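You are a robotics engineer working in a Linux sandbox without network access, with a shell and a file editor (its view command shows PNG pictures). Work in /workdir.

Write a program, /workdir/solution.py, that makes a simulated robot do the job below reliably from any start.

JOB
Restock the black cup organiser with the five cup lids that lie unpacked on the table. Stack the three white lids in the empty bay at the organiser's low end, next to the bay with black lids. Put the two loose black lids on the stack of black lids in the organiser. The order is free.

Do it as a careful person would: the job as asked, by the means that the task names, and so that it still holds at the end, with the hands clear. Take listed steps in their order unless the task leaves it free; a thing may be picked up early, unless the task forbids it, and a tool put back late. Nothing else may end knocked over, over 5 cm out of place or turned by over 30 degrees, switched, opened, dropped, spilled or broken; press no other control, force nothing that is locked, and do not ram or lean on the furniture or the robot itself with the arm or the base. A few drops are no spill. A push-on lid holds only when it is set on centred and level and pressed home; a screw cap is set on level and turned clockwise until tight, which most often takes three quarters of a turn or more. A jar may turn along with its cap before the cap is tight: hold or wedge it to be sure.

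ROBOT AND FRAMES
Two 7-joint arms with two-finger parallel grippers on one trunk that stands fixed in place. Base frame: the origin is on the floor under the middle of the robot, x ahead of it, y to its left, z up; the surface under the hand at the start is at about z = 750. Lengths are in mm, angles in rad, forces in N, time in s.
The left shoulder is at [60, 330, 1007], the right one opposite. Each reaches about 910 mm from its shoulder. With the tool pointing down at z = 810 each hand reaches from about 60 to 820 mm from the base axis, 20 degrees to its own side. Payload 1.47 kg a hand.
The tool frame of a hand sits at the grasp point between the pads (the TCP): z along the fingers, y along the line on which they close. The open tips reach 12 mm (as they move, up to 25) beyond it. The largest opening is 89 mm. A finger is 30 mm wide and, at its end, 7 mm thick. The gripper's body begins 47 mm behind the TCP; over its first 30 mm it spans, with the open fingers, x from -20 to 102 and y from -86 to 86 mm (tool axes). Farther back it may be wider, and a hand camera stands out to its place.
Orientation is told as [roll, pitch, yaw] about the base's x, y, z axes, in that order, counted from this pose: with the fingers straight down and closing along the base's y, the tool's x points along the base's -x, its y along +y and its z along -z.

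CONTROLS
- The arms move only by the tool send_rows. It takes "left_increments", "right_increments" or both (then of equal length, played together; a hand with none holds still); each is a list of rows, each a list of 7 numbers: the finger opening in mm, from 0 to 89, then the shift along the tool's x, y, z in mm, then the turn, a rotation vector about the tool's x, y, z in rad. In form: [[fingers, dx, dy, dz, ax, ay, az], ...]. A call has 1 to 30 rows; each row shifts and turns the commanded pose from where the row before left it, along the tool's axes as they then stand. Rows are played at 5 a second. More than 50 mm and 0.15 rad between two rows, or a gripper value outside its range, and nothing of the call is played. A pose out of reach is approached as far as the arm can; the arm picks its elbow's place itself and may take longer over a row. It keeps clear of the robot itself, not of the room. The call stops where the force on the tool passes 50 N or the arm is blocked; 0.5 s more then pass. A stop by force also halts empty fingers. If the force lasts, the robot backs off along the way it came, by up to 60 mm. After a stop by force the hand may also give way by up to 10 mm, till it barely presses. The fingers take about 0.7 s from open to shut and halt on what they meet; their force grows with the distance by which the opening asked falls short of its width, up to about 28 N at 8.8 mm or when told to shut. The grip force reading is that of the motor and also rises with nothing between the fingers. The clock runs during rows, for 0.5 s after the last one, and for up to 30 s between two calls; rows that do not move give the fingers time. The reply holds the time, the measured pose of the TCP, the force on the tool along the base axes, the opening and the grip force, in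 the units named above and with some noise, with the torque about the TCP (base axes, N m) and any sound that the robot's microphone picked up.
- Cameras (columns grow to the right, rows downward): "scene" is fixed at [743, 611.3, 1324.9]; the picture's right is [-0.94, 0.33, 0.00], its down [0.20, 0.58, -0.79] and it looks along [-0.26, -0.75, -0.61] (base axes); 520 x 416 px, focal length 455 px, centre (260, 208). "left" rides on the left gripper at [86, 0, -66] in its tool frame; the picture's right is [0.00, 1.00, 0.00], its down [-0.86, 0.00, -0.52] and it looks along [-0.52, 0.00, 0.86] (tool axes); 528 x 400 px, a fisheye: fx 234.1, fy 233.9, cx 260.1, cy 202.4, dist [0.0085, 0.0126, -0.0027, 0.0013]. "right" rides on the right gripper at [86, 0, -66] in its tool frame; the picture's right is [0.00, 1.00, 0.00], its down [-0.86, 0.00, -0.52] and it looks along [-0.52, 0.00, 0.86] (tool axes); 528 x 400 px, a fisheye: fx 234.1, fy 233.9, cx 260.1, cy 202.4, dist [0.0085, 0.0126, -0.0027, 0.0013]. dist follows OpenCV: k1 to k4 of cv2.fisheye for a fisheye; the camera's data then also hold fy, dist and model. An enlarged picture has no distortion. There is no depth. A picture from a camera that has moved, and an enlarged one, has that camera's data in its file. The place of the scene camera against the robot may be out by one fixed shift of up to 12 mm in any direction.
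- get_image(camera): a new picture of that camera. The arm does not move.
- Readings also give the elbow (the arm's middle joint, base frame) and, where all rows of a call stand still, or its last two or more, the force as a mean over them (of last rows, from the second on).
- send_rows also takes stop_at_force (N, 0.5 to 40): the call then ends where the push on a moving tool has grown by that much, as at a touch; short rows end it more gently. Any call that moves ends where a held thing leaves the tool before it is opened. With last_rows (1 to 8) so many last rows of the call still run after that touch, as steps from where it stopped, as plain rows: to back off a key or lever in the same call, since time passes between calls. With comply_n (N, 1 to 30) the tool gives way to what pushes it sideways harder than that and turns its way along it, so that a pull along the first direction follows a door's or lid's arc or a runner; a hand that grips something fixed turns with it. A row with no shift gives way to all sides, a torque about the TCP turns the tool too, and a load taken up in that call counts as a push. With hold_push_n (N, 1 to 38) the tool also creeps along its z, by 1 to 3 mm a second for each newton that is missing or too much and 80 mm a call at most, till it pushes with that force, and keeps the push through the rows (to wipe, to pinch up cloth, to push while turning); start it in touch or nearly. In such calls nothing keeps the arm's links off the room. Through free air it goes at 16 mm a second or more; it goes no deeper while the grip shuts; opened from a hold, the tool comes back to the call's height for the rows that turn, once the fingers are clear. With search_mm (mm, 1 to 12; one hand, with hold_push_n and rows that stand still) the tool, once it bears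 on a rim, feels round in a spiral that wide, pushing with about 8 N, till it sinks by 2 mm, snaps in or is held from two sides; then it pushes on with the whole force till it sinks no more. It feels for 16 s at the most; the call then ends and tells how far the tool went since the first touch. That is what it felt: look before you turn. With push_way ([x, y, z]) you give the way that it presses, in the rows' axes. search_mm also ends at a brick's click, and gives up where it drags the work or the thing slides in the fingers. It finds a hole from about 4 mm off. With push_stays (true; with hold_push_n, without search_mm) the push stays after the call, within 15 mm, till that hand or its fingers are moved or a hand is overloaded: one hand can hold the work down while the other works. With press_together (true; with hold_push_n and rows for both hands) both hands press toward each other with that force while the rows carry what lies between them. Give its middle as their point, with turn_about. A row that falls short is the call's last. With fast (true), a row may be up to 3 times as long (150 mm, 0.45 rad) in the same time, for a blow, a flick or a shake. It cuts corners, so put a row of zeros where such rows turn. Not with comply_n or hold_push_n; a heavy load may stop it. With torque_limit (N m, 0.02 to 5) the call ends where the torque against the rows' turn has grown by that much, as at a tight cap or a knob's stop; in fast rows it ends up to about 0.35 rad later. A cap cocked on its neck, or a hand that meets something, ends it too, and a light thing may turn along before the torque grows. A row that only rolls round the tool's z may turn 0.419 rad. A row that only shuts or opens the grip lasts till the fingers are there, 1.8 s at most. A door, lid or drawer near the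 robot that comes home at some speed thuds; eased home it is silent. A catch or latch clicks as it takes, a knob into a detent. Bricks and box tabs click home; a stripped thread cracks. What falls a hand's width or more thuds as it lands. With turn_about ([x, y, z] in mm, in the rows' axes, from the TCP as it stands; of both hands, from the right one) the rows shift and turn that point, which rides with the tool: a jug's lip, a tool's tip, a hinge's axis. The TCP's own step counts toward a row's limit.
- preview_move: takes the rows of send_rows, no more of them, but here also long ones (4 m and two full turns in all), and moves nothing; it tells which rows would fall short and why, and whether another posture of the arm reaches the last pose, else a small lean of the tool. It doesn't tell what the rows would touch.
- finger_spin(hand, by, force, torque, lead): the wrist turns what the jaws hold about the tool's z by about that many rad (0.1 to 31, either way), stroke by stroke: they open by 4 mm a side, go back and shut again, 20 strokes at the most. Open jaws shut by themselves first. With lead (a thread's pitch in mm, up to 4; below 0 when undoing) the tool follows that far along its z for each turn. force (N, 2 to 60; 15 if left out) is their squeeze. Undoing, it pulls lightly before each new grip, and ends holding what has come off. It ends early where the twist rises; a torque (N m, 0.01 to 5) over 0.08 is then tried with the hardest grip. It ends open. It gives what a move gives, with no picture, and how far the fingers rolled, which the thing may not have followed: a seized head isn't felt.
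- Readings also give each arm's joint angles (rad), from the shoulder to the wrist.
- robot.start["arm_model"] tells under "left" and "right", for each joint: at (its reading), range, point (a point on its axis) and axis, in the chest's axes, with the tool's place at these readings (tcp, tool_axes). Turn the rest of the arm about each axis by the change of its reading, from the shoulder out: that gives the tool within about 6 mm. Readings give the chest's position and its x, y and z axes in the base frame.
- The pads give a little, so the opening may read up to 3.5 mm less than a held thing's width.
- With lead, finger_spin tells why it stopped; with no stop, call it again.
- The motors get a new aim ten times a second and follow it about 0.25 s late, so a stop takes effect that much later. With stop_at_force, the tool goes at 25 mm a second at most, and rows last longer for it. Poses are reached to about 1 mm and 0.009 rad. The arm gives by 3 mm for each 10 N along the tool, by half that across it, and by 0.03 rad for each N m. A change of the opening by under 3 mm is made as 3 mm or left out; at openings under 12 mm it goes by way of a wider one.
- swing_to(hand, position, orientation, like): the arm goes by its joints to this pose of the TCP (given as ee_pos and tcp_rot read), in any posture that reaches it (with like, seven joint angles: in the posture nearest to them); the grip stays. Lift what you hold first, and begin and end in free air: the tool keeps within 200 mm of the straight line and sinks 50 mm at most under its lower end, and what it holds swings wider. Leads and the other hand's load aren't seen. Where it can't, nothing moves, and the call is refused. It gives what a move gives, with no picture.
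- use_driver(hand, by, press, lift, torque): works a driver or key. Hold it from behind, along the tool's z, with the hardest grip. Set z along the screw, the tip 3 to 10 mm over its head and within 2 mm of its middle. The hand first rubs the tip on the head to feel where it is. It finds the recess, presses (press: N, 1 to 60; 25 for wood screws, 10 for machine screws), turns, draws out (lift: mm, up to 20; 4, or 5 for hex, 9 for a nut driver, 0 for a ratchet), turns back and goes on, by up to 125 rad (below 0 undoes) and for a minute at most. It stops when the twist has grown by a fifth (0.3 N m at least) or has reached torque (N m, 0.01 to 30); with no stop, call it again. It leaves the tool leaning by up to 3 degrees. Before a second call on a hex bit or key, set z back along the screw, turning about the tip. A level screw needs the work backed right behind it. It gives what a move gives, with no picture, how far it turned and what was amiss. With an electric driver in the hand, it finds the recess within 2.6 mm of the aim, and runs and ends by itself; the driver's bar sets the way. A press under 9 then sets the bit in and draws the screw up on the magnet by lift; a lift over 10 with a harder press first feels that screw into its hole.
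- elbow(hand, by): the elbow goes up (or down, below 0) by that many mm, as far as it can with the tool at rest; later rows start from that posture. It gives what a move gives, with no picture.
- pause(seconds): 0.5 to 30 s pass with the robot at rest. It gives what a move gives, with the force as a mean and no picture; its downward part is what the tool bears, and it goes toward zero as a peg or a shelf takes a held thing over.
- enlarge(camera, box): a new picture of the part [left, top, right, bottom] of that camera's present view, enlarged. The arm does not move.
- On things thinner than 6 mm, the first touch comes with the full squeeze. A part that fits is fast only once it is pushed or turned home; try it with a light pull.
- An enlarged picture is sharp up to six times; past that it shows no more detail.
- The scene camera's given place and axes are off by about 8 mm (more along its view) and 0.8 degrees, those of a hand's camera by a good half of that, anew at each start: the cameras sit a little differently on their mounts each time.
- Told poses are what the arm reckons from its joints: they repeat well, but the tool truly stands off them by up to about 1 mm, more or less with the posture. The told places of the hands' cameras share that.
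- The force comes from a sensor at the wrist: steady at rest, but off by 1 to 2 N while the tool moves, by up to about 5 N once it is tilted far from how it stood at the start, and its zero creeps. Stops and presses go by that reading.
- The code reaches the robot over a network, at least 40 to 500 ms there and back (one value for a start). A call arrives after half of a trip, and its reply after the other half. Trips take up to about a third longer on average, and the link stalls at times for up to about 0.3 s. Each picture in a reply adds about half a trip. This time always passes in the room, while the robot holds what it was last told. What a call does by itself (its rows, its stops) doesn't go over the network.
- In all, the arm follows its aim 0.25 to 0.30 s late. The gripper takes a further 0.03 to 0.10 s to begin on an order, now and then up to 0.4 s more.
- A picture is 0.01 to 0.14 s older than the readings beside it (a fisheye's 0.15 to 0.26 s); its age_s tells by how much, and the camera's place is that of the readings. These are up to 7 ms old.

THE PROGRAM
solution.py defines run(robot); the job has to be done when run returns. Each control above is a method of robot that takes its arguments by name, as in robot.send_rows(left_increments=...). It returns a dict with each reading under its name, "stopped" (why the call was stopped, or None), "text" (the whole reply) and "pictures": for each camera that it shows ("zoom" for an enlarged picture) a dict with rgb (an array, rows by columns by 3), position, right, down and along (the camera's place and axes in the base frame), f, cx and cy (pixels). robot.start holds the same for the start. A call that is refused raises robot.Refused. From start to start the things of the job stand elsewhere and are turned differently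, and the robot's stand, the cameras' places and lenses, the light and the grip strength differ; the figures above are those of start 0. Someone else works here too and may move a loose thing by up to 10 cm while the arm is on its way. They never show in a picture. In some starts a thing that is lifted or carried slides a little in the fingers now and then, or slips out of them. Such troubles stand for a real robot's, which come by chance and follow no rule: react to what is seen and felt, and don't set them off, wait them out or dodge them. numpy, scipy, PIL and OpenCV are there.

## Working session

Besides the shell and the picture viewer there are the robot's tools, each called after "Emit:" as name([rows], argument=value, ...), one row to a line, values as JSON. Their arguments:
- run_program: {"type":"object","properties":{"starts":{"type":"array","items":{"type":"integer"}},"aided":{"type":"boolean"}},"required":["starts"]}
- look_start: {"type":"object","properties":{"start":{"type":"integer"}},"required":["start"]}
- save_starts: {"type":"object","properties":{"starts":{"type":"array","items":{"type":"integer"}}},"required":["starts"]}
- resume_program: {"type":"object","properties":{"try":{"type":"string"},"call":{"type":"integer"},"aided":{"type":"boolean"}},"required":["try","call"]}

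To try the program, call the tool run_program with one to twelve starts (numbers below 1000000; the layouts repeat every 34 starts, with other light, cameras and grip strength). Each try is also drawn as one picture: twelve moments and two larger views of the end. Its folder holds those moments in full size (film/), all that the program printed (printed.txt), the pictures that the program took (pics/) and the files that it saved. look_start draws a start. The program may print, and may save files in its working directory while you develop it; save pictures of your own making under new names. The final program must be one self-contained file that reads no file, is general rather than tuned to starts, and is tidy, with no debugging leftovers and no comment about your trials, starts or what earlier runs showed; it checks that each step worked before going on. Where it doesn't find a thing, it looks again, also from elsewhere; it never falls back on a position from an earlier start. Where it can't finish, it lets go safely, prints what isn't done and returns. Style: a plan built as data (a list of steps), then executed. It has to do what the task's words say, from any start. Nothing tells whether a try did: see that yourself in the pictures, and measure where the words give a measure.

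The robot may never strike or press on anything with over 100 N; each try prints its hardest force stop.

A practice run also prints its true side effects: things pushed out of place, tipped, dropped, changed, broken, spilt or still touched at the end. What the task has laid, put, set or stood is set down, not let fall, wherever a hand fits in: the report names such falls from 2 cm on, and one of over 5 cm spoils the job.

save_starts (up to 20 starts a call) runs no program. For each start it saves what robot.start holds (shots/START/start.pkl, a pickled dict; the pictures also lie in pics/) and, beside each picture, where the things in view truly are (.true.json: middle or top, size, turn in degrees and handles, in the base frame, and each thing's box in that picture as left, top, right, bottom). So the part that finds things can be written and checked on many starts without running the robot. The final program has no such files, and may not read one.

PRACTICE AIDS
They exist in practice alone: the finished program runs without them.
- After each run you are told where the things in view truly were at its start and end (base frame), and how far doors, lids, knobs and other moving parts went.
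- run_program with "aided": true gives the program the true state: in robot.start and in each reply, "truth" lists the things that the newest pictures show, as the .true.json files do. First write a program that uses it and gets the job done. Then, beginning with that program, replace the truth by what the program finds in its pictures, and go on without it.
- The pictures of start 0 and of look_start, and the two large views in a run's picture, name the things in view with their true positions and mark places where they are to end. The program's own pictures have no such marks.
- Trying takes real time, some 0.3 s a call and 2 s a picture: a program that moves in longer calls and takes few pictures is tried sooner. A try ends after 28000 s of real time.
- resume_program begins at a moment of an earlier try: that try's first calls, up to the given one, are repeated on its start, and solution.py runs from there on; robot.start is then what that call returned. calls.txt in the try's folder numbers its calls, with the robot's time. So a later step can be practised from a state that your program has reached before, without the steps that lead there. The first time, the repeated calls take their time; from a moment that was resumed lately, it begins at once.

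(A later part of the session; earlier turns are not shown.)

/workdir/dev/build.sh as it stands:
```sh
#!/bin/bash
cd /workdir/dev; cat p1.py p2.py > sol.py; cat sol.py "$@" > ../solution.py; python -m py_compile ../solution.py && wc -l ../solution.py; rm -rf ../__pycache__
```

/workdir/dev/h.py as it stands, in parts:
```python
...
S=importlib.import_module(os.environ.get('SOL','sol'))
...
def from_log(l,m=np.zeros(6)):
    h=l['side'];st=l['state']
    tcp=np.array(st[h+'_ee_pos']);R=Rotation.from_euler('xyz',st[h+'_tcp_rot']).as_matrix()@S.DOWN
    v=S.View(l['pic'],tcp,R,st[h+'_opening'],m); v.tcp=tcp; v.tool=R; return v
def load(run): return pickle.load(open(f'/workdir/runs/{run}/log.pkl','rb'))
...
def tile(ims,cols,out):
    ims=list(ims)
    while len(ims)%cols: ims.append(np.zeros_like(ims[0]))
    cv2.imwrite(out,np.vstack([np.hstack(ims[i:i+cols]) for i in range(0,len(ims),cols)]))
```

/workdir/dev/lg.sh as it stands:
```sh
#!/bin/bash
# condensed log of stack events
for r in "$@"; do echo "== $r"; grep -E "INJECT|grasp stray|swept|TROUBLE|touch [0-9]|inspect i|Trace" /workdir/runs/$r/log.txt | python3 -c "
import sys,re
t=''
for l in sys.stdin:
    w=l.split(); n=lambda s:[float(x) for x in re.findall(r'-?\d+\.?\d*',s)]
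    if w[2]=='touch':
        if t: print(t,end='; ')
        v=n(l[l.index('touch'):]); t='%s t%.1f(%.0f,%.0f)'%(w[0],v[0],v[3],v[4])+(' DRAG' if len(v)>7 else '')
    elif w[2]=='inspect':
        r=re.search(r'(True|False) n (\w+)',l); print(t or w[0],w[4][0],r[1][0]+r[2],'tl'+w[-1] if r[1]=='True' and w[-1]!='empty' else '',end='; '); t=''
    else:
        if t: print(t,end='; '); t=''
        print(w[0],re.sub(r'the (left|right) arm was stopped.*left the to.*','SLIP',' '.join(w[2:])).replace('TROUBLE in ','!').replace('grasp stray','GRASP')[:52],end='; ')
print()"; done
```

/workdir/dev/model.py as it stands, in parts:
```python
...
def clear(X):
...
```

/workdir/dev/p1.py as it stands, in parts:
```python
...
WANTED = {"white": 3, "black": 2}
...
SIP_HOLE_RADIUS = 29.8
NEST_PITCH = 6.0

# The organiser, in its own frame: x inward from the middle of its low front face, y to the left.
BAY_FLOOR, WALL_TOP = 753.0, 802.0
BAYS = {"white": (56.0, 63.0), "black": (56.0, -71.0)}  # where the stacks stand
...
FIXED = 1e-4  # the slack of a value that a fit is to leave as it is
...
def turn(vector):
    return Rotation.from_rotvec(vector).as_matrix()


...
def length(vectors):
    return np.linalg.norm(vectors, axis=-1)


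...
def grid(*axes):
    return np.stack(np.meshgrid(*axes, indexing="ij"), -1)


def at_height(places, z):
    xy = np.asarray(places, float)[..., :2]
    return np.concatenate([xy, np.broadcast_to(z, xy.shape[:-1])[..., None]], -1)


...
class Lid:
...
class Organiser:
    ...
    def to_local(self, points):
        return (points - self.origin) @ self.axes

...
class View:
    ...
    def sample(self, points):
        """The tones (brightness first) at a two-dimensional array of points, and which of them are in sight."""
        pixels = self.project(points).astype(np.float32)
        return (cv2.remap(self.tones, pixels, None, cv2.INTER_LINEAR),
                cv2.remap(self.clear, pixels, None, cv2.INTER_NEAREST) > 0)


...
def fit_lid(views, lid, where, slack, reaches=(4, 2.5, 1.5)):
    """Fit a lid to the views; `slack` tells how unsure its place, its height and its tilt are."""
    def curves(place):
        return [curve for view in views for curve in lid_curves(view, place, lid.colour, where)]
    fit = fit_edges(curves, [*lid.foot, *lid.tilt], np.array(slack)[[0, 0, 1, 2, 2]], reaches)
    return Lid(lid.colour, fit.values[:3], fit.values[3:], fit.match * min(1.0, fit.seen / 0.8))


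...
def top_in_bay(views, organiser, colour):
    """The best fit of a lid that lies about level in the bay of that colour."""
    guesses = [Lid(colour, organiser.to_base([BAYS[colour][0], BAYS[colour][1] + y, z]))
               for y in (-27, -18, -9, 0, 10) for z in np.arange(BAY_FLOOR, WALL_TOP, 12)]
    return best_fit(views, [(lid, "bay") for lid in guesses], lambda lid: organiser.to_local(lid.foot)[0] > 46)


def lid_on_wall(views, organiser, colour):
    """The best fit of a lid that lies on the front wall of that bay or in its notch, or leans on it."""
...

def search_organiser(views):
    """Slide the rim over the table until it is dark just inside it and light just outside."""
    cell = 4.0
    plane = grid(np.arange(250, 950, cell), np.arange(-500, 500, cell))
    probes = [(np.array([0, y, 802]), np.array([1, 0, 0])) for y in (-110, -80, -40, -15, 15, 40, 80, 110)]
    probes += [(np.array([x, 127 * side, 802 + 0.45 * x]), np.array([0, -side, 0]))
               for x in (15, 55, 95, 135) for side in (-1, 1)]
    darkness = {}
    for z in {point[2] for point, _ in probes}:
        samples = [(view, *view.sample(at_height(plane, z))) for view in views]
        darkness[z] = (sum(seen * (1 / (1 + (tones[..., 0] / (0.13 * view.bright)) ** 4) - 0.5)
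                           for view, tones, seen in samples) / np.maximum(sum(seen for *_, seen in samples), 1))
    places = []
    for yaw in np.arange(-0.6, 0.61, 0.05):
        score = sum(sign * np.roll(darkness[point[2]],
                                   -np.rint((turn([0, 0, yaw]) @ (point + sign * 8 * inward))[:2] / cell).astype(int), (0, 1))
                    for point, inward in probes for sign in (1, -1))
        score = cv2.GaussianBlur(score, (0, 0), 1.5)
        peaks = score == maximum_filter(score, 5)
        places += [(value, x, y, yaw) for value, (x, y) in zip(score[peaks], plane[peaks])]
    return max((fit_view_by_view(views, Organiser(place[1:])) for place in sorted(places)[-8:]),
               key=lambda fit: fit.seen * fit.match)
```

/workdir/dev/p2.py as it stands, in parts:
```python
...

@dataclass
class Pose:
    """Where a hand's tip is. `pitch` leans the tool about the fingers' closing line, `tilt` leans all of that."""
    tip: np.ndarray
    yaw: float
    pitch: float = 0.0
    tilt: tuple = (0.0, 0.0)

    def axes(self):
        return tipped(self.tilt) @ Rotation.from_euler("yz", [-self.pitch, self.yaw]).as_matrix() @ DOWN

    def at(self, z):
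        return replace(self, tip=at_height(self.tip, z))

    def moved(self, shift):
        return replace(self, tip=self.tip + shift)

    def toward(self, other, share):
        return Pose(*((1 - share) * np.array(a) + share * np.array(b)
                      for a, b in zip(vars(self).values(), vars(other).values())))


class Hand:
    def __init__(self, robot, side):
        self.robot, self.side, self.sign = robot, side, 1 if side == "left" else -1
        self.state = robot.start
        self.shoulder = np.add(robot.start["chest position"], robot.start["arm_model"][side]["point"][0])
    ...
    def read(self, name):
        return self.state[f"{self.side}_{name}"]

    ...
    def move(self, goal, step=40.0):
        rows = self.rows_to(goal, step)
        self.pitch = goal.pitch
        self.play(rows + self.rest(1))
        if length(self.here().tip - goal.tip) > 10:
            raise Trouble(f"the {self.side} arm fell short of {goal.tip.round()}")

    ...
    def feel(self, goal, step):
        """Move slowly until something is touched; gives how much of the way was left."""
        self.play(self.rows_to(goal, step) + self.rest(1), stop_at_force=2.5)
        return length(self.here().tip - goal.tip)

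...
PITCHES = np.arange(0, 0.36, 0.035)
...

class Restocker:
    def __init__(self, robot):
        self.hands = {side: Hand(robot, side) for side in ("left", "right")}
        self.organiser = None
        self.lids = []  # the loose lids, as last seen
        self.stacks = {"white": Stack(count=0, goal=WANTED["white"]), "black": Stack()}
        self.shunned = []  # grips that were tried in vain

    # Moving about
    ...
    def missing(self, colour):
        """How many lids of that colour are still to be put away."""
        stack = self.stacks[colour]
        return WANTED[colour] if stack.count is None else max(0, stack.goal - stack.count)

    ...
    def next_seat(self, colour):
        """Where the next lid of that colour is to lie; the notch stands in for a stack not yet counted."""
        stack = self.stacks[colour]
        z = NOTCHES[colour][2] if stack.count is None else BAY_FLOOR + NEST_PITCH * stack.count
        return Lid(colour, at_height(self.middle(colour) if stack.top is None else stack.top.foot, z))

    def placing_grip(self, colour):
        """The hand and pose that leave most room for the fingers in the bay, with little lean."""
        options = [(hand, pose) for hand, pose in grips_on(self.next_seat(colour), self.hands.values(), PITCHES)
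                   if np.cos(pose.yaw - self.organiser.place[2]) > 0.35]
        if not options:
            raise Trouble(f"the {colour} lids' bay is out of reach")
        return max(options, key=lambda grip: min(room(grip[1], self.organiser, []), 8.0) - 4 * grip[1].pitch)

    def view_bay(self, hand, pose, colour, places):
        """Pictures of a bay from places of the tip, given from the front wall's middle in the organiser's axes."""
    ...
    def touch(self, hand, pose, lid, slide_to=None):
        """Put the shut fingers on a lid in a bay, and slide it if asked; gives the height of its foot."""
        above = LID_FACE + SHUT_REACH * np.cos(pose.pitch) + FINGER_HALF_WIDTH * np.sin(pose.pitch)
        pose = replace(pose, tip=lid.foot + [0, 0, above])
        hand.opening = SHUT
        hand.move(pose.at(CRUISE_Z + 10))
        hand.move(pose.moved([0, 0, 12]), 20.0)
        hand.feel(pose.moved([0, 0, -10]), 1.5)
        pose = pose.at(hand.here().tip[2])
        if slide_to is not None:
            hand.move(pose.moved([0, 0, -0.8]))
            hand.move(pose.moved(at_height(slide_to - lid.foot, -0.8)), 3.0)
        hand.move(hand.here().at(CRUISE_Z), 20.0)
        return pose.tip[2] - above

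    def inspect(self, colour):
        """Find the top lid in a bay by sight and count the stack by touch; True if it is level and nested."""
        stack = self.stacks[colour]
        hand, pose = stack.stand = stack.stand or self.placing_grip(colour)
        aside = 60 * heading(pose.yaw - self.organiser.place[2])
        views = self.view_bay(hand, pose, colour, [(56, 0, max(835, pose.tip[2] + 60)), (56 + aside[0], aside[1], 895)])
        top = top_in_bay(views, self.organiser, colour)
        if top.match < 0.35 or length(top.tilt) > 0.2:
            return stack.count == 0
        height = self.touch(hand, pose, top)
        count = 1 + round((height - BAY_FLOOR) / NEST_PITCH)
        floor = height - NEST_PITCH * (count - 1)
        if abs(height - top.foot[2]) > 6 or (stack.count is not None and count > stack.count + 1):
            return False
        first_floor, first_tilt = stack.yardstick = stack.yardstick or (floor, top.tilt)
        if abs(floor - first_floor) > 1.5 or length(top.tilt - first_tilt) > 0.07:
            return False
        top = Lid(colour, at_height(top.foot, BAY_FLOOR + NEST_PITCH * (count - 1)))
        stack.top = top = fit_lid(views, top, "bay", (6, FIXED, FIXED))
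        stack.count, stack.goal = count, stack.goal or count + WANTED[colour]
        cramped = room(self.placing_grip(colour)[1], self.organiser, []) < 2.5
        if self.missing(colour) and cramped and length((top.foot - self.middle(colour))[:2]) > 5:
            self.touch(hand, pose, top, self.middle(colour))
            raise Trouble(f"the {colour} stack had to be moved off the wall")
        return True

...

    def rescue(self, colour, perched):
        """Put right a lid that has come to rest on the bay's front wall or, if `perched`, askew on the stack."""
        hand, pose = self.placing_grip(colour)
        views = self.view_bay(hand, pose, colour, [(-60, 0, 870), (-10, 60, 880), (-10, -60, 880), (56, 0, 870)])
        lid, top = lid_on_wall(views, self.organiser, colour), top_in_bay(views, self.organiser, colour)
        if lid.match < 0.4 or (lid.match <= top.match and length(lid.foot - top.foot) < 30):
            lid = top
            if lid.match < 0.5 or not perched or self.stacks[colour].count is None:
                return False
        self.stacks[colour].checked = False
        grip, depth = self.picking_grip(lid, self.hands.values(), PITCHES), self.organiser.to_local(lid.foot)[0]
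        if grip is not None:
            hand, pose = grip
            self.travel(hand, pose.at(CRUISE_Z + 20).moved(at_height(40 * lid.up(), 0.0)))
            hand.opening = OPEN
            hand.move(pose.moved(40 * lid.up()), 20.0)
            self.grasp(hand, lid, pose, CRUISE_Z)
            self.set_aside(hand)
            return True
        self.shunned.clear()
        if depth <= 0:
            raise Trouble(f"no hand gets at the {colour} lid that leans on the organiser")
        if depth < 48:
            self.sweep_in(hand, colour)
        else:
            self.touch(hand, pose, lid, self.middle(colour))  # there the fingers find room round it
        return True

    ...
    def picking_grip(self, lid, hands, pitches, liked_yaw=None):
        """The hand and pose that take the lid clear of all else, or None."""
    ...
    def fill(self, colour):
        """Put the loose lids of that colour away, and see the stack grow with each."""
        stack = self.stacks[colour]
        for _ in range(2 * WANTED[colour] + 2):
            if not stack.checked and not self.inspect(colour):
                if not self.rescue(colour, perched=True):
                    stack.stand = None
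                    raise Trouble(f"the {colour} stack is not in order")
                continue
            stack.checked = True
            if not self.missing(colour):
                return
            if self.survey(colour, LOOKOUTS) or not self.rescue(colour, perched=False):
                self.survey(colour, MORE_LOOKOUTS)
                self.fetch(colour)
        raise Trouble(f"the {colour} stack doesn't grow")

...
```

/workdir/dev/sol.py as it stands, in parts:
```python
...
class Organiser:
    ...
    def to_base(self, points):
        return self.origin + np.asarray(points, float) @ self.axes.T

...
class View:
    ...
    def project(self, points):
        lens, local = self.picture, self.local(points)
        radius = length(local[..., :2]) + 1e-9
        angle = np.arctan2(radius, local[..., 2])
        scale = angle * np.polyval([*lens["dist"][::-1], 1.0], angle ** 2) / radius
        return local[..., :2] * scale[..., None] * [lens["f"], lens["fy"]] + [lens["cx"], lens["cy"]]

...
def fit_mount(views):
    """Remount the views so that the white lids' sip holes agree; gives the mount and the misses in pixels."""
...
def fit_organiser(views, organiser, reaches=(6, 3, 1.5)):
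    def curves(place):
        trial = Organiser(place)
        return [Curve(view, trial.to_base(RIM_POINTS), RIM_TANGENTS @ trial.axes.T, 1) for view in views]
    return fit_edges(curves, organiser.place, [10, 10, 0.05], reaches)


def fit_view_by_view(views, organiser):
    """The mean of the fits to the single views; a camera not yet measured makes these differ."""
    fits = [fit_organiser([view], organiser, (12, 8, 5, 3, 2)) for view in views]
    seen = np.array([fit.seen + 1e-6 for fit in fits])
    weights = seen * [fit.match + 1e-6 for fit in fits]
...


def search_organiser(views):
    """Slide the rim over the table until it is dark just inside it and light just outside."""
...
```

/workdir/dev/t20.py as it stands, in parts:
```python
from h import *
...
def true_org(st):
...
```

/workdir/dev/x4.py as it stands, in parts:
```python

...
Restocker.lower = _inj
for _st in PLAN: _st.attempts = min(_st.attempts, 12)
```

```bash
cd /workdir/dev; ./lg.sh 028_start17 | tr ';' '\n' | awk '/ b /{p=1} p' | head -24 | tr '\n' ';'; echo; ./lg.sh 028_start19 | tr ';' '\n' | awk '/ b /{p=1} p' | tr '\n' ';'; echo; ./lg.sh 028_start16 028_start21
```

```text
 269 t783.4(4,2) b T6 tl0; 287 INJECT black 0 (-10, 0); 304 t796.7(-10,4) b F6 ; 332 t795.9(-12,2) DRAG; 345 t794.7(-6,6) b F6 ; 377 GRASP left yaw 2.40 pitch 0.11 room 2.84; 422 t783.0(-0,3) b F6 ; 451 t782.9(-3,2) DRAG; 466 t783.1(-1,4) b F6 ; 494 t783.4(-2,1) DRAG; 509 t783.4(-1,3) b F6 ; 536 GRASP right yaw -0.75 pitch 0.00 room 3.69; 558 !fill the black stack doesn't grow; 574 t777.4(-0,1) b F6 ; 601 GRASP right yaw -0.75 pitch 0.00 room 3.88; 640 t771.5(-0,3) b F6 ; 666 GRASP right yaw -0.75 pitch 0.00 room 3.26; 706 t759.7(-1,4) b F6 ; 736 t759.6(-2,2) DRAG; 752 t759.5(-0,2) b F6 ; 780 t759.5(-2,1) DRAG; 796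 t759.4(-1,3) b F6 ; 825 t759.5(-2,1) DRAG; 840 t759.6(-0,2) b F6 ;
 340 t784.1(0,2) b T6 tl0; 360 INJECT black 0 (-20, 0); 369 b F6 ; 395 GRASP right yaw -0.89 pitch 0.00 room 8.84; 426 !touch SLIP; 440 t794.6(2,-10) b F6 ; 468 t794.8(-1,-9) DRAG; 482 t794.5(2,-10) b F6 ; 508 GRASP right yaw -0.80 pitch 0.18 room 2.51; 543 t783.8(0,4); 552 t783.9(0,0) DRAG; 552 !inspect the black stack had to be moved off the wal; 566 t784.0(1,2) b T6 tl0; 571 !centre_over the black lid is not where it was; 616 t789.8(4,1) b F6 ; 640 GRASP right yaw -0.80 pitch 0.00 room 3.99; 678 t783.5(4,-2) b F6 ; 702 GRASP right yaw -0.80 pitch 0.00 room 3.49; 735 t771.9(-0,3) b T4 tl0; 854 t777.9(0,3) b T5 tl0; 940 !grasp SLIP; 956 t778.0(1,3) b T5 tl0; 1070 t779.9(-0,6) b F5 ; 1094 GRASP right yaw -0.80 pitch 0.00 room 3.29; 1127 t772.0(0,3) b T4 tl0; 1246 t777.7(1,3) b T5 tl0; 1341 !check_load the lid has shifted in the fingers; 1369 t777.9(1,3) b T5 tl0; 1487 t784.0(-0,3) b T6 tl0; 1534 t789.9(-0,2) b T7 tl0; 1629 t795.8(0,2) b T8 tl1; 1654 t765.4(-1,0) w T3 tl0; ;
== 028_start16
87 w T0 ; 137 t753.3(-0,-0) w T1 tl0; 157 INJECT white 1 (0, -22); 170 w F1 ; 203 t763.6(-0,-13) DRAG w F1 ; 246 GRASP right yaw -0.56 pitch 0.04 room 9.62; 293 t753.2(-0,-1); 304 t753.3(0,-0) DRAG; 304 !inspect the white stack had to be moved off the wal; 320 t753.4(-1,-1) w T1 tl0; 368 t759.5(-1,0) w T2 tl0; 390 INJECT white 2 (3, 6); 411 t771.3(5,10) w F2 ; 438 GRASP left yaw 0.77 pitch 0.21 room 2.98; 477 t759.4(-1,-0) w T2 tl0; 530 t765.2(-1,0) w T3 tl0; 552 t782.0(-1,2) b T6 tl0; 603 t787.6(-1,2) b T7 tl0; 668 INJECT black 1 (-5, 4); 696 t799.4(-2,3) b F7 ; 743 GRASP left yaw 0.65 pitch 0.14 room 2.64; 786 t787.9(-1,2) b T7 tl0; 849 t793.8(-1,1) b T8 tl0; 872 t765.2(-1,0) w T3 tl0; 
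== 028_start21
100 w T0 ; 154 t753.4(0,1) w T1 tl0; 179 INJECT white 1 (3, -7); 203 t762.1(-5,-8) w F1 ; 236 GRASP left yaw 2.44 pitch 0.35 room 15.05; 243 !grasp the fingers closed on nothing; 271 t762.0(-5,-9) w F1 ; 309 GRASP right yaw -0.52 pitch 0.04 room 8.90; 363 t753.7(0,1) w T1 tl0; 420 t759.5(-0,1) w T2 tl0; 483 INJECT white 2 (0, -26); 498 w F2 ; 535 t771.6(-1,-18) DRAG w F2 ; 585 GRASP right yaw -0.56 pitch 0.07 room 8.38; 637 t759.5(0,1); 649 t759.5(0,0) DRAG; 649 !inspect the white stack had to be moved off the wal; 668 t759.5(-1,1) w T2 tl0; 719 t765.6(-1,1) w T3 tl0; 745 t783.5(-0,4) b T6 tl0; 798 t789.3(-1,3) b T7 tl0; 833 INJECT black 1 (-14, 0); 855 b F7 ; 911 swept; 920 b F7 ; 966 GRASP right yaw -2.39 pitch 0.14 room 3.09; 1012 t789.2(-1,3) b T7 tl0; 1078 t795.1(-1,3) b T8 tl0; 1106 t765.8(-1,1) w T3 tl0; 
```

```bash
cd /workdir/dev; python - <<'E'
s=open('p1.py').read()
s=s.replace('''NEST_PITCH = 6.0
''','''NEST_PITCH = 6.0
ASKEW_HEIGHT = 1.6  # a lid that is felt so much too high on its stack is askew,
ASKEW_TILT = {"white": 0.08, "black": 0.2}  # and so is one seen at this tilt; glare blurs that of the black ones
''')
open('p1.py','w').write(s)
s=open('p2.py').read()
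def sub(a,b):
    global s
    assert s.count(a)==1,(s.count(a),a); s=s.replace(a,b)
def between(a,b,new):
    global s
    i=s.index(a); j=s.index(b,i); s=s[:i]+new+s[j:]
between("@dataclass\nclass Stack:","class Restocker:",'''@dataclass
class Stack:
    """What is known of the lids in a bay."""
    stock: int = None  # how many it held at first; those are left alone
    count: int = None  # how many it held when it was last found in order
    top: Lid = None  # the top lid then
    floor: float = None  # the height of the bay's floor, by the first touch
    stand: tuple = None  # the hand and pose that measure it, alike each time
    checked: bool = False  # found in order since a lid was last lifted

    @staticmethod
    def measure(height):
        """The count of lids and the floor's height that follow from the height of the top lid's foot."""
        layers = round((height - BAY_FLOOR) / NEST_PITCH)
        return layers + 1, height - NEST_PITCH * layers

    def nests(self, lid, height):
        """Whether the top lid, seen so and felt at that height, sits level and right down on the others."""
        count, floor = self.measure(height)
        if self.stock is None or count <= self.stock:
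            return True
        askew = abs(floor - (self.floor or floor)) / ASKEW_HEIGHT + length(lid.tilt) / ASKEW_TILT[lid.colour]
        return count <= self.count + 1 and askew < 1


''')
sub('Stack(count=0, goal=WANTED["white"])','Stack(stock=0, count=0)')
sub('''        return WANTED[colour] if stack.count is None else max(0, stack.goal - stack.count)''','''        return WANTED[colour] if stack.count is None else max(0, stack.stock + WANTED[colour] - stack.count)''')
between("        if top.match < 0.35 or length(top.tilt) > 0.2:","        cramped = ",'''        if top.match < 0.35:
            return stack.count == 0
        height = self.touch(hand, pose, top)
        if abs(height - top.foot[2]) > 8 or not stack.nests(top, height):
            return False
        stack.count, floor = stack.measure(height)
        stack.floor = stack.floor or floor
        if stack.stock is None:
            stack.stock = stack.count
        top = Lid(colour, at_height(top.foot, BAY_FLOOR + NEST_PITCH * (stack.count - 1)))
        stack.top = top = fit_lid(views, top, "bay", (6, FIXED, FIXED))
''')
between("    def rescue(","        if grip is not None:\n            hand, pose = grip\n            self.travel",'''    def rescue(self, colour):
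        """Put right a lid that has come to rest on the bay's front wall or askew on the stack; False if none has."""
        stack = self.stacks[colour]
        hand, pose = stack.stand or self.placing_grip(colour)
        views = self.view_bay(hand, pose, colour, [(-60, 0, 870), (-10, 60, 880), (-10, -60, 880), (56, 0, 870)])
        lid, top = lid_on_wall(views, self.organiser, colour), top_in_bay(views, self.organiser, colour)
        if lid.match < 0.4 or (lid.match <= top.match and length(lid.foot - top.foot) < 30):
            lid = top
        depth = self.organiser.to_local(lid.foot)[0]
        may_nest = depth > 0 and lid.foot[2] < self.next_seat(colour).foot[2] + 9
        if lid.match < 0.4 or (may_nest and stack.nests(lid, self.touch(hand, pose, lid))):
            return False
        stack.checked = False
        grip = self.picking_grip(lid, self.hands.values(), PITCHES)
''')
sub("self.rescue(colour, perched=True)","self.rescue(colour)")
sub("self.rescue(colour, perched=False)","self.rescue(colour)")
open('p2.py','w').write(s)
E
./build.sh shim.py x4.py; grep -n "def fill" -A 20 p2.py
```

```text
1177 ../solution.py
577:    def fill(self, colour):
578-        """Put the loose lids of that colour away, and see the stack grow with each."""
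579-        stack = self.stacks[colour]
580-        for _ in range(2 * WANTED[colour] + 2):
581-            if not stack.checked and not self.inspect(colour):
582-                if not self.rescue(colour):
583-                    stack.stand = None
584-                    raise Trouble(f"the {colour} stack is not in order")
585-                continue
586-            stack.checked = True
587-            if not self.missing(colour):
588-                return
589-            if self.survey(colour, LOOKOUTS) or not self.rescue(colour):
590-                self.survey(colour, MORE_LOOKOUTS)
591-                self.fetch(colour)
592-        raise Trouble(f"the {colour} stack doesn't grow")
593-
594-    def recover(self):
595-        """Get the hands empty after trouble."""
596-        for hand in self.hands.values():
597-            if hand.load is not None and hand.grips():
```

```bash
cd /workdir/dev; python - <<'E'
s=open('p2.py').read()
a="        hand.move(pose.moved([0, 0, 12]), 20.0)\n        hand.feel(pose.moved([0, 0, -10]), 1.5)"
assert a in s
s=s.replace(a,"        hand.move(pose.moved([0, 0, 22]), 20.0)\n        hand.feel(pose.moved([0, 0, -10]), 1.5)")
open('p2.py','w').write(s)
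E
sed -i 's/min(_st.attempts, 12)/min(_st.attempts, 8)/' x4.py; ./build.sh shim.py x4.py
```

```text
1177 ../solution.py
```

Emit:
run_program(starts=[17,19,20], aided=true)

```text
start 17: the program ran to its end; ended at 633 s after 402 calls; force stops 0; side effects: bag lid white was dropped, not set down; picture: runs/029_start17/film.png
truly, at the start (base frame, mm): cup lid middle [550.0, 170.0, 758.0], turned -134.0 degrees; front left organiser bay top [696.0, 63.0, 753.0], turned -90.0 degrees; cup lid middle [402.0, 141.0, 758.0], turned -167.0 degrees; cup lid middle [382.0, -72.0, 758.0], turned -19.0 degrees; cup lid middle [510.0, -210.0, 758.0], turned -116.0 degrees; front right organiser bay top [696.0, -63.0, 753.0], turned -90.0 degrees; cup lid middle [716.0, 252.0, 758.0], turned 147.0 degrees; cup lid middle [696.0, -63.0, 785.0], turned 30.0 degrees; cup lid middle [696.0, -63.0, 791.0], turned 120.0 degrees; plastic bag middle [480.0, 398.0, 765.0]; wooden tray middle [478.0, 386.0, 758.0], turned -89.0 degrees
truly, at the end (base frame, mm): front left organiser bay top [695.0, 62.0, 753.0], turned -90.0 degrees; cup lid middle [699.0, 48.0, 767.0], turned -159.0 degrees; cup lid middle [699.0, 48.0, 774.0], turned 8.0 degrees; cup lid middle [695.0, -64.0, 798.0], turned -114.0 degrees; front right organiser bay top [696.0, -64.0, 753.0], turned -90.0 degrees; cup lid middle [695.0, -64.0, 804.0], turned 151.0 degrees; cup lid middle [695.0, -64.0, 761.0], turned 29.0 degrees; cup lid middle [695.0, -64.0, 767.0], turned 119.0 degrees; cup lid middle [695.0, -64.0, 773.0], turned -151.0 degrees; cup lid middle [695.0, -64.0, 779.0], turned -61.0 degrees; cup lid middle [695.0, -64.0, 785.0], turned 29.0 degrees; cup lid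 middle [695.0, -64.0, 791.0], turned 119.0 degrees; plastic bag middle [480.0, 398.0, 765.0]; wooden tray middle [478.0, 386.0, 758.0], turned -89.0 degrees
stack the black lids: the black stack had to be moved off the wall
stack the black lids: the black lid has moved
stack the black lids: the black lid is not where it was
All five lids are stacked.

start 19: the program ran to its end; ended at 756 s after 479 calls; force stops 0; side effects: bag lid white was dropped, not set down; picture: runs/029_start19/film.png
truly, at the start (base frame, mm): cup lid middle [519.0, 201.0, 758.0], turned -173.0 degrees; front left organiser bay top [696.0, 63.0, 753.0], turned -90.0 degrees; cup lid middle [456.0, 29.0, 758.0], turned -88.0 degrees; cup lid middle [453.0, -85.0, 758.0], turned -84.0 degrees; cup lid middle [584.0, -219.0, 758.0], turned 125.0 degrees; front right organiser bay top [695.0, -63.0, 753.0], turned -90.0 degrees; cup lid middle [715.0, 314.0, 758.0], turned 83.0 degrees; cup lid middle [696.0, -63.0, 779.0], turned -60.0 degrees; cup lid middle [696.0, -63.0, 785.0], turned 30.0 degrees; cup lid middle [696.0, -63.0, 791.0], turned 120.0 degrees; plastic bag middle [480.0, 398.0, 765.0]; wooden tray middle [478.0, 386.0, 758.0], turned -90.0 degrees; paper cup middle [876.0, 42.0, 907.0], turned 67.0 degrees; paper cup middle [876.0, 42.0, 892.0], turned 112.0 degrees; paper cup middle [876.0, 42.0, 876.0], turned 157.0 degrees; paper cup middle [876.0, 42.0, 860.0], turned -158.0 degrees
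truly, at the end (base frame, mm): cup lid middle [696.0, 71.0, 761.0], turned -175.0 degrees; front left organiser bay top [696.0, 63.0, 753.0], turned -90.0 degrees; cup lid middle [696.0, 72.0, 773.0], turned -85.0 degrees; cup lid middle [698.0, -62.0, 797.0], turned 120.0 degrees; front right organiser bay top [695.0, -63.0, 753.0], turned -90.0 degrees; cup lid middle [698.0, -62.0, 803.0], turned 70.0 degrees; cup lid middle [698.0, -62.0, 761.0], turned 30.0 degrees; cup lid middle [698.0, -62.0, 767.0], turned 120.0 degrees; cup lid middle [698.0, -62.0, 773.0], turned -150.0 degrees; cup lid middle [698.0, -62.0, 779.0], turned -60.0 degrees; cup lid middle [698.0, -62.0, 785.0], turned 30.0 degrees; cup lid middle [698.0, -62.0, 791.0], turned 120.0 degrees; plastic bag middle [480.0, 398.0, 765.0]; wooden tray middle [478.0, 386.0, 758.0], turned -90.0 degrees
stack the white lids: the white lid has moved
stack the white lids: the white lid is not where it was
stack the white lids: the white stack had to be moved off the wall
stack the white lids: the white stack had to be moved off the wall
All five lids are stacked.

start 20: the program ran to its end; ended at 920 s after 559 calls; force stops 0; side effects: none; picture: runs/029_start20/film.png
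truly, at the start (base frame, mm): cup lid middle [529.0, 199.0, 758.0], turned 72.0 degrees; front left organiser bay top [696.0, 63.0, 753.0], turned -90.0 degrees; cup lid middle [482.0, 62.0, 758.0], turned 164.0 degrees; cup lid middle [448.0, -87.0, 758.0], turned -39.0 degrees; cup lid middle [537.0, -326.0, 758.0], turned 139.0 degrees; front right organiser bay top [696.0, -63.0, 753.0], turned -90.0 degrees; cup lid middle [696.0, 208.0, 758.0], turned 18.0 degrees; cup lid middle [696.0, -63.0, 785.0], turned 30.0 degrees; cup lid middle [696.0, -63.0, 791.0], turned 120.0 degrees; plastic bag middle [480.0, 398.0, 765.0]; wooden tray middle [478.0, 386.0, 758.0], turned -89.0 degrees; paper cup middle [876.0, -63.0, 923.0], turned 112.0 degrees; cup organiser middle [785.0, 8.0, 818.0], turned -90.0 degrees; paper cup middle [876.0, -63.0, 907.0], turned 157.0 degrees
truly, at the end (base frame, mm): cup lid middle [698.0, 75.0, 767.0], turned 73.0 degrees; front left organiser bay top [696.0, 63.0, 753.0], turned -90.0 degrees; cup lid middle [698.0, 75.0, 761.0], turned 163.0 degrees; cup lid middle [698.0, 75.0, 773.0], turned -40.0 degrees; cup lid middle [697.0, -62.0, 797.0], turned 141.0 degrees; front right organiser bay top [695.0, -63.0, 753.0], turned -90.0 degrees; cup lid middle [697.0, -62.0, 803.0], turned -12.0 degrees; cup lid middle [697.0, -62.0, 761.0], turned 30.0 degrees; cup lid middle [697.0, -62.0, 767.0], turned 120.0 degrees; cup lid middle [697.0, -62.0, 773.0], turned -150.0 degrees; cup lid middle [697.0, -62.0, 779.0], turned -60.0 degrees; cup lid middle [697.0, -62.0, 785.0], turned 30.0 degrees; cup lid middle [697.0, -62.0, 791.0], turned 120.0 degrees; plastic bag middle [480.0, 398.0, 765.0]; wooden tray middle [478.0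, 386.0, 758.0], turned -89.0 degrees
measure the right camera: the organiser was not where it had been
stack the white lids: the white stack had to be moved off the wall
All five lids are stacked.
```

```bash
cd /workdir/dev; ./lg.sh 029_start17 029_start19 029_start20 | cut -c1-900; grep -E "cal " ../runs/029_start20/log.txt | cut -c1-120; python t20.py 029_start20; python - <<'E'
from h import *
from t20 import true_org
L=load('029_start20'); org=true_org(20); V=[from_log(l) for l in L[:9]]
f=S.search_organiser(V[:2]); print('search',f.values-org,f.match)
for _ in range(2): m,mi=S.fit_mount(V); print(m*[57,57,57,1,1,1],mi.round(1))
g=S.fit_view_by_view(V,S.Organiser(f.values)); print(g.values-org,g.match)
for v in V:
    k=S.fit_organiser([v],S.Organiser(f.values),(12,8,5,3,2)); print((k.values-org)*[1,1,57],'%.2f %.2f'%(k.seen,k.match))
k=S.fit_organiser(V,S.Organiser(g.values)); print(k.values-org,k.match)
E
```

```text
== 029_start17
80 w T0 ; 99 INJECT white 0 (0, -22); 120 t752.9(-1,1) w T1 tl0; 145 INJECT white 1 (0, -12); 175 t759.0(-1,0) w T2 tl0; 242 t765.4(-0,-0) w T3 tl1; 266 t783.2(-0,2) b T6 tl0; 284 INJECT black 0 (-10, 0); 302 t796.3(-8,1) b F6 ; 328 t796.3(-12,1); 338 t795.9(-12,1) DRAG; 354 t795.1(-11,1) b F6 ; 379 t794.9(-13,-0); 388 GRASP right yaw -2.40 pitch 0.14 room 3.61; 429 t783.1(-1,2) b T6 tl0; 474 t789.6(-1,2); 485 t789.6(-0,0) DRAG; 485 !inspect the black stack had to be moved off the wal; 500 t789.4(3,-1) b T7 tl0; 514 !pick the black lid has moved; 521 !centre_over the black lid is not where it was; 604 t795.9(-1,3) b T8 tl1; 628 t765.6(-1,-0) w T3 tl1; 
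== 029_start19
81 w T0 ; 89 !pick the white lid has moved; 91 !centre_over the white lid is not where it was; 109 INJECT white 0 (0, 10); 130 t753.7(0,-0); 141 t753.7(-0,-0) DRAG; 141 !inspect the white stack had to be moved off the wal; 160 t753.4(-0,-0) w T1 tl0; 207 t759.6(-1,0) w T2 tl0; 225 INJECT white 2 (-3, -16); 246 t770.9(-4,-17) w F2 ; 272 t770.5(-4,-18); 284 t770.5(-4,-18) DRAG; 300 t770.0(-2,-16) w F2 ; 327 t770.1(-4,-16); 340 GRASP right yaw -0.44 pitch 0.11 room 9.10; 386 t759.5(-1,-0); 397 t759.4(-0,-0) DRAG; 397 !inspect the white stack had to be moved off the wal; 414 t759.4(-1,0) w T2 tl0; 464 t765.4(-2,-0) w T3 tl0; 486 t784.0(1,3) b T6 tl0; 506 INJECT black 0 (-20, 0); 521 t802.0(-2,14) b F6 ; 548 GRASP right yaw -0.94 pitch 0.00 room 10.11; 584 t784.0(0,3) b T6 tl0; 629 t789.8(-0,2) b T7 tl0; 724 t795.6(-0,2) b T8 tl0; 751 t765.5(-1,1) w T3 tl0; 
== 029_start20
49 !calibrate the organiser was not where it had been; 127 w T0 ; 177 t752.9(-2,1) w T1 tl0; 194 INJECT white 1 (0, -22); 215 t765.0(-1,-13) w F1 ; 242 t764.5(-1,-13); 254 t765.0(-1,-13) DRAG; 271 t764.3(-2,-13) w F1 ; 298 t763.9(-2,-13); 311 GRASP right yaw -0.54 pitch 0.04 room 9.66; 354 t753.2(-1,-0); 366 t753.3(-0,0) DRAG; 366 !inspect the white stack had to be moved off the wal; 383 t753.2(-1,1) w T1 tl0; 428 t759.3(-1,1) w T2 tl0; 446 INJECT white 2 (3, 6); 467 t768.9(2,10) w F2 ; 494 t768.7(2,8); 501 GRASP left yaw 0.78 pitch 0.21 room 3.07; 545 t759.1(-0,0) w T2 tl0; 594 t764.9(-1,0) w T3 tl0; 616 t783.3(0,2) b T6 tl0; 660 t789.1(0,2) b T7 tl0; 730 INJECT black 1 (-5, 4); 758 t799.5(-3,10) b F7 ; 784 t799.6(-8,5); 791 GRASP right yaw -0.85 pitch 0.00 room 2.85; 831 t788.8(0,2) b T7 tl0; 889 t794.8(1,2) b T8 tl0; 914 t765.2(-1,-0) w T3 tl0; 
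  75 #50 cal right [-0.2  0.   0.3  2.1  2.8 -7. ] org [640.4   9.   -0.1] [('w', [448, -87, 746], 0.87), ('w', [482, 62
 111 #70 cal left [-0.4  0.3  0.2  6.2 -1.3  2.7] org [641.1   8.6   0.5] [('w', [449, -86, 749], 0.95), ('w', [483, 63,
029_start20 [125.   12.6  -0.3] 0.54 -> [118.1   6.    0.1] 0.16 | [ 2.9 -8.   0.5] 0.95 -> [1.1 0.6 0.6] 0.75
search [125.   12.6  -0. ] 0.5411225497703182
[-0.2 -0.   0.3  2.2  2.6 -6.6] [0.3 0.  0.2 0.5 0.2 0.4 0.3 0.  0.1 0.1 0.  0.3 0.4]
[-0.2 -0.   0.3  2.2  2.6 -6.6] [0.3 0.  0.2 0.5 0.3 0.4 0.3 0.  0.1 0.1 0.  0.3 0.4]
[125.8  16.8  -0. ] 0.5038834428325916
[128.9  20.1  -0.4] 0.82 0.52
[112.5   2.5  -0. ] 0.41 0.50
[125.   12.6  -0.3] 0.00 0.00
[126.5  10.3  -0.1] 0.03 0.17
[125.   12.6  -0.3] 0.00 0.00
[125.   12.6  -0.3] 0.00 0.00
[125.   12.6  -0.3] 0.00 0.00
[125.   12.6  -0.3] 0.00 0.00
[125.   12.6  -0.3] 0.00 0.00
[128.9  20.2  -0. ] 0.37784000091795533
```

```bash
cd /workdir/dev; python - <<'E'
from h import *
from t20 import true_org
L=load('029_start20'); org=true_org(20); V=[from_log(l) for l in L[:2]]
g=S.fit_view_by_view(V,S.Organiser(org)); print(g, [v.bright for v in V])
ims=[]
for v in V:
    im=v.picture['rgb'][...,::-1].copy()
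    for o,c in ((org+[125,12,0],(0,0,255)),(g.values,(0,255,0))):
        for p in v.project(S.Organiser(o).to_base(S.RIM_POINTS))[::3]: cv2.circle(im,tuple(p.round().astype(int).tolist()),1,c,-1)
    ims.append(im)
tile(ims,2,'m1.png')
E
```

```text
Fit(values=array([636.5,   4.1,   0. ]), seen=np.float64(0.5537984683544304), match=np.float64(0.9048749919165964)) [np.float32(181.838), np.float32(153.86282)]
```

View /workdir/dev/m1.png

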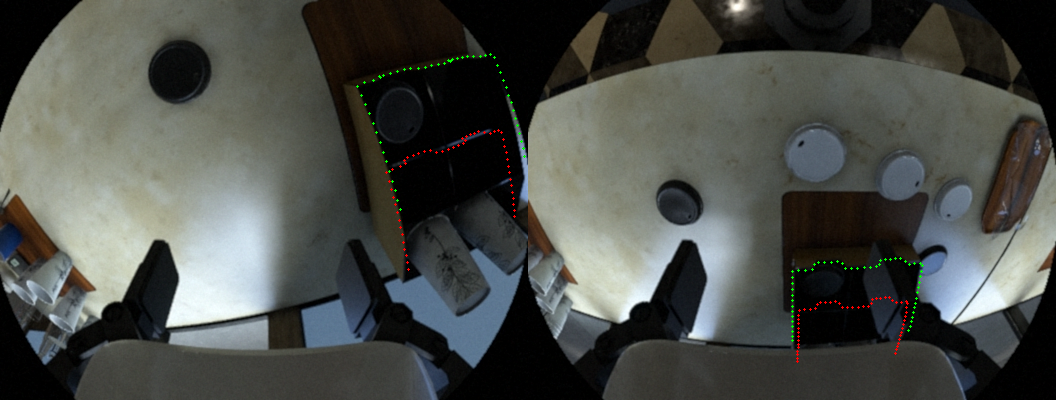

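```bash
cd /workdir/dev; python - <<'E'
s=open('p1.py').read()
i=s.index("def search_organiser(views):")
s=s[:i]+'''def search_organiser(views):
    """Slide the rim over the table; try the places where it is much darker just inside it than just outside."""
    cell, yaws = 4.0, np.arange(-0.6, 0.61, 0.05)
    plane = grid(np.arange(250, 950, cell), np.arange(-500, 500, cell))
    probes = [(np.array([0, y, 802]), np.array([1, 0, 0])) for y in (-110, -80, -40, -15, 15, 40, 80, 110)]
    probes += [(np.array([x, 127 * side, 802 + 0.45 * x]), np.array([0, -side, 0]))
               for x in (15, 55, 95, 135) for side in (-1, 1)]
    darkness = {}
    for z in {point[2] for point, _ in probes}:
        samples = [(view.bright, *view.sample(at_height(plane, z))) for view in views]
        total = sum(seen * np.log(0.15 / np.clip(tones[..., 0] / bright, 0.03, 0.4)) for bright, tones, seen in samples)
        darkness[z] = total / np.maximum(sum(seen for *_, seen in samples), 1)

    def darkness_at(offset):
        return np.roll(darkness[offset[2]], -np.rint(offset[:2] / cell).astype(int), (0, 1))

    def contrast(yaw):
        turned = [([point, inward] @ np.block([[turn([0, 0, yaw])[:2, :2].T, np.zeros((2, 1))], [0, 0, 1]])) for point, inward in probes]
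        return cv2.GaussianBlur(sum(darkness_at(p + 8 * n) - darkness_at(p - 8 * n) for p, n in turned), (0, 0), 1.5)

    scores = np.array([contrast(yaw) for yaw in yaws])
    peaks = np.argwhere(scores == maximum_filter(scores, (9, 5, 5)))
    peaks = sorted(peaks, key=lambda peak: -scores[tuple(peak)])[:24]
    return max((fit_view_by_view(views, Organiser([*plane[i, j], yaws[k]])) for k, i, j in peaks),
               key=lambda fit: fit.seen * fit.match)
'''
s=s.replace('''    def darkness_at(offset):
        return np.roll(darkness[offset[2]], -np.rint(offset[:2] / cell).astype(int), (0, 1))

    def contrast(yaw):
        turned = [([point, inward] @ np.block([[turn([0, 0, yaw])[:2, :2].T, np.zeros((2, 1))], [0, 0, 1]])) for point, inward in probes]
        return cv2.GaussianBlur(sum(darkness_at(p + 8 * n) - darkness_at(p - 8 * n) for p, n in turned), (0, 0), 1.5)
''','''    def darkness_at(point, yaw):
        return np.roll(darkness[point[2]], -np.rint((turn([0, 0, yaw]) @ point)[:2] / cell).astype(int), (0, 1))

    def contrast(yaw):
        steps = [darkness_at(point + 8 * inward, yaw) - darkness_at(point - 8 * inward, yaw) for point, inward in probes]
        return cv2.GaussianBlur(sum(steps), (0, 0), 1.5)
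''')
open('p1.py','w').write(s)
E
./build.sh shim.py; cat > t23.py <<'E'
from h import *
from t20 import true_org
import sys
fits=[]; f0=S.fit_view_by_view
def spy(v,o): r=f0(v,o); fits.append(r); return r
S.fit_view_by_view=spy
for run in sys.argv[1:]:
    L=load(run); org=true_org(int(run.split('start')[1])%34); out=[]
    for side in ('right','left'):
        V=[from_log(l) for l in [l for l in L if l['side']==side and l['tag']=='calibrate'][:2]]
        fits.clear(); f=S.search_organiser(V); good=[S.length((x.values-org)[:2])<16 and abs(x.values[2])<.05 for x in fits]
        out.append('e%.0f m%.2f r%s s%.2f/%.2f'%(S.length((f.values-org)[:2]),f.match,good.index(True) if any(good) else None,f.match*f.seen,max(x.match*x.seen for x,g in zip(fits,good) if not g)))
    print(run[4:],' | '.join(out),flush=True)
E
time python t23.py $(cd ../runs; ls -d 013* 025* 026_start{9,10,33} 027* 028_start{16,21} 029*)
```

```text
1163 ../solution.py
start0 e2 m0.57 r0 s0.42/0.32 | e1 m0.99 r0 s0.51/0.32
start1 e3 m0.97 r0 s0.49/0.31 | e10 m0.91 r0 s0.71/0.34
start26 e5 m0.87 r0 s0.48/0.32 | e9 m0.95 r0 s0.55/0.31
start27 e5 m0.99 r0 s0.56/0.28 | e4 m0.98 r0 s0.57/0.33
start30 e5 m0.99 r0 s0.56/0.28 | e5 m0.91 r0 s0.54/0.35
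start31 e1 m0.81 r0 s0.59/0.40 | e2 m0.91 r0 s0.46/0.39
start10 e8 m0.74 r0 s0.44/0.33 | e13 m0.70 r0 s0.45/0.28
start33 e5 m0.95 r0 s0.52/0.30 | e1 m0.92 r0 s0.52/0.40
start9 e6 m0.69 r3 s0.43/0.32 | e7 m0.74 r0 s0.43/0.30
start12 e4 m0.94 r0 s0.49/0.27 | e5 m0.98 r0 s0.76/0.41
start13 e6 m0.92 r0 s0.47/0.30 | e4 m0.99 r0 s0.78/0.31
start15 e10 m0.89 r1 s0.47/0.32 | e5 m0.95 r3 s0.54/0.40
start16 e7 m0.76 r1 s0.48/0.35 | e3 m0.78 r0 s0.47/0.31
start21 e2 m0.86 r0 s0.55/0.37 | e4 m0.76 r0 s0.46/0.37
start17 e5 m0.91 r0 s0.52/0.32 | e3 m0.94 r1 s0.55/0.36
start19 e2 m0.98 r0 s0.54/0.32 | e5 m0.94 r0 s0.55/0.24
start20 e5 m0.92 r4 s0.51/0.30 | e9 m0.95 r0 s0.54/0.41
real	0m35.259s
user	0m33.636s
sys	0m0.727s
```

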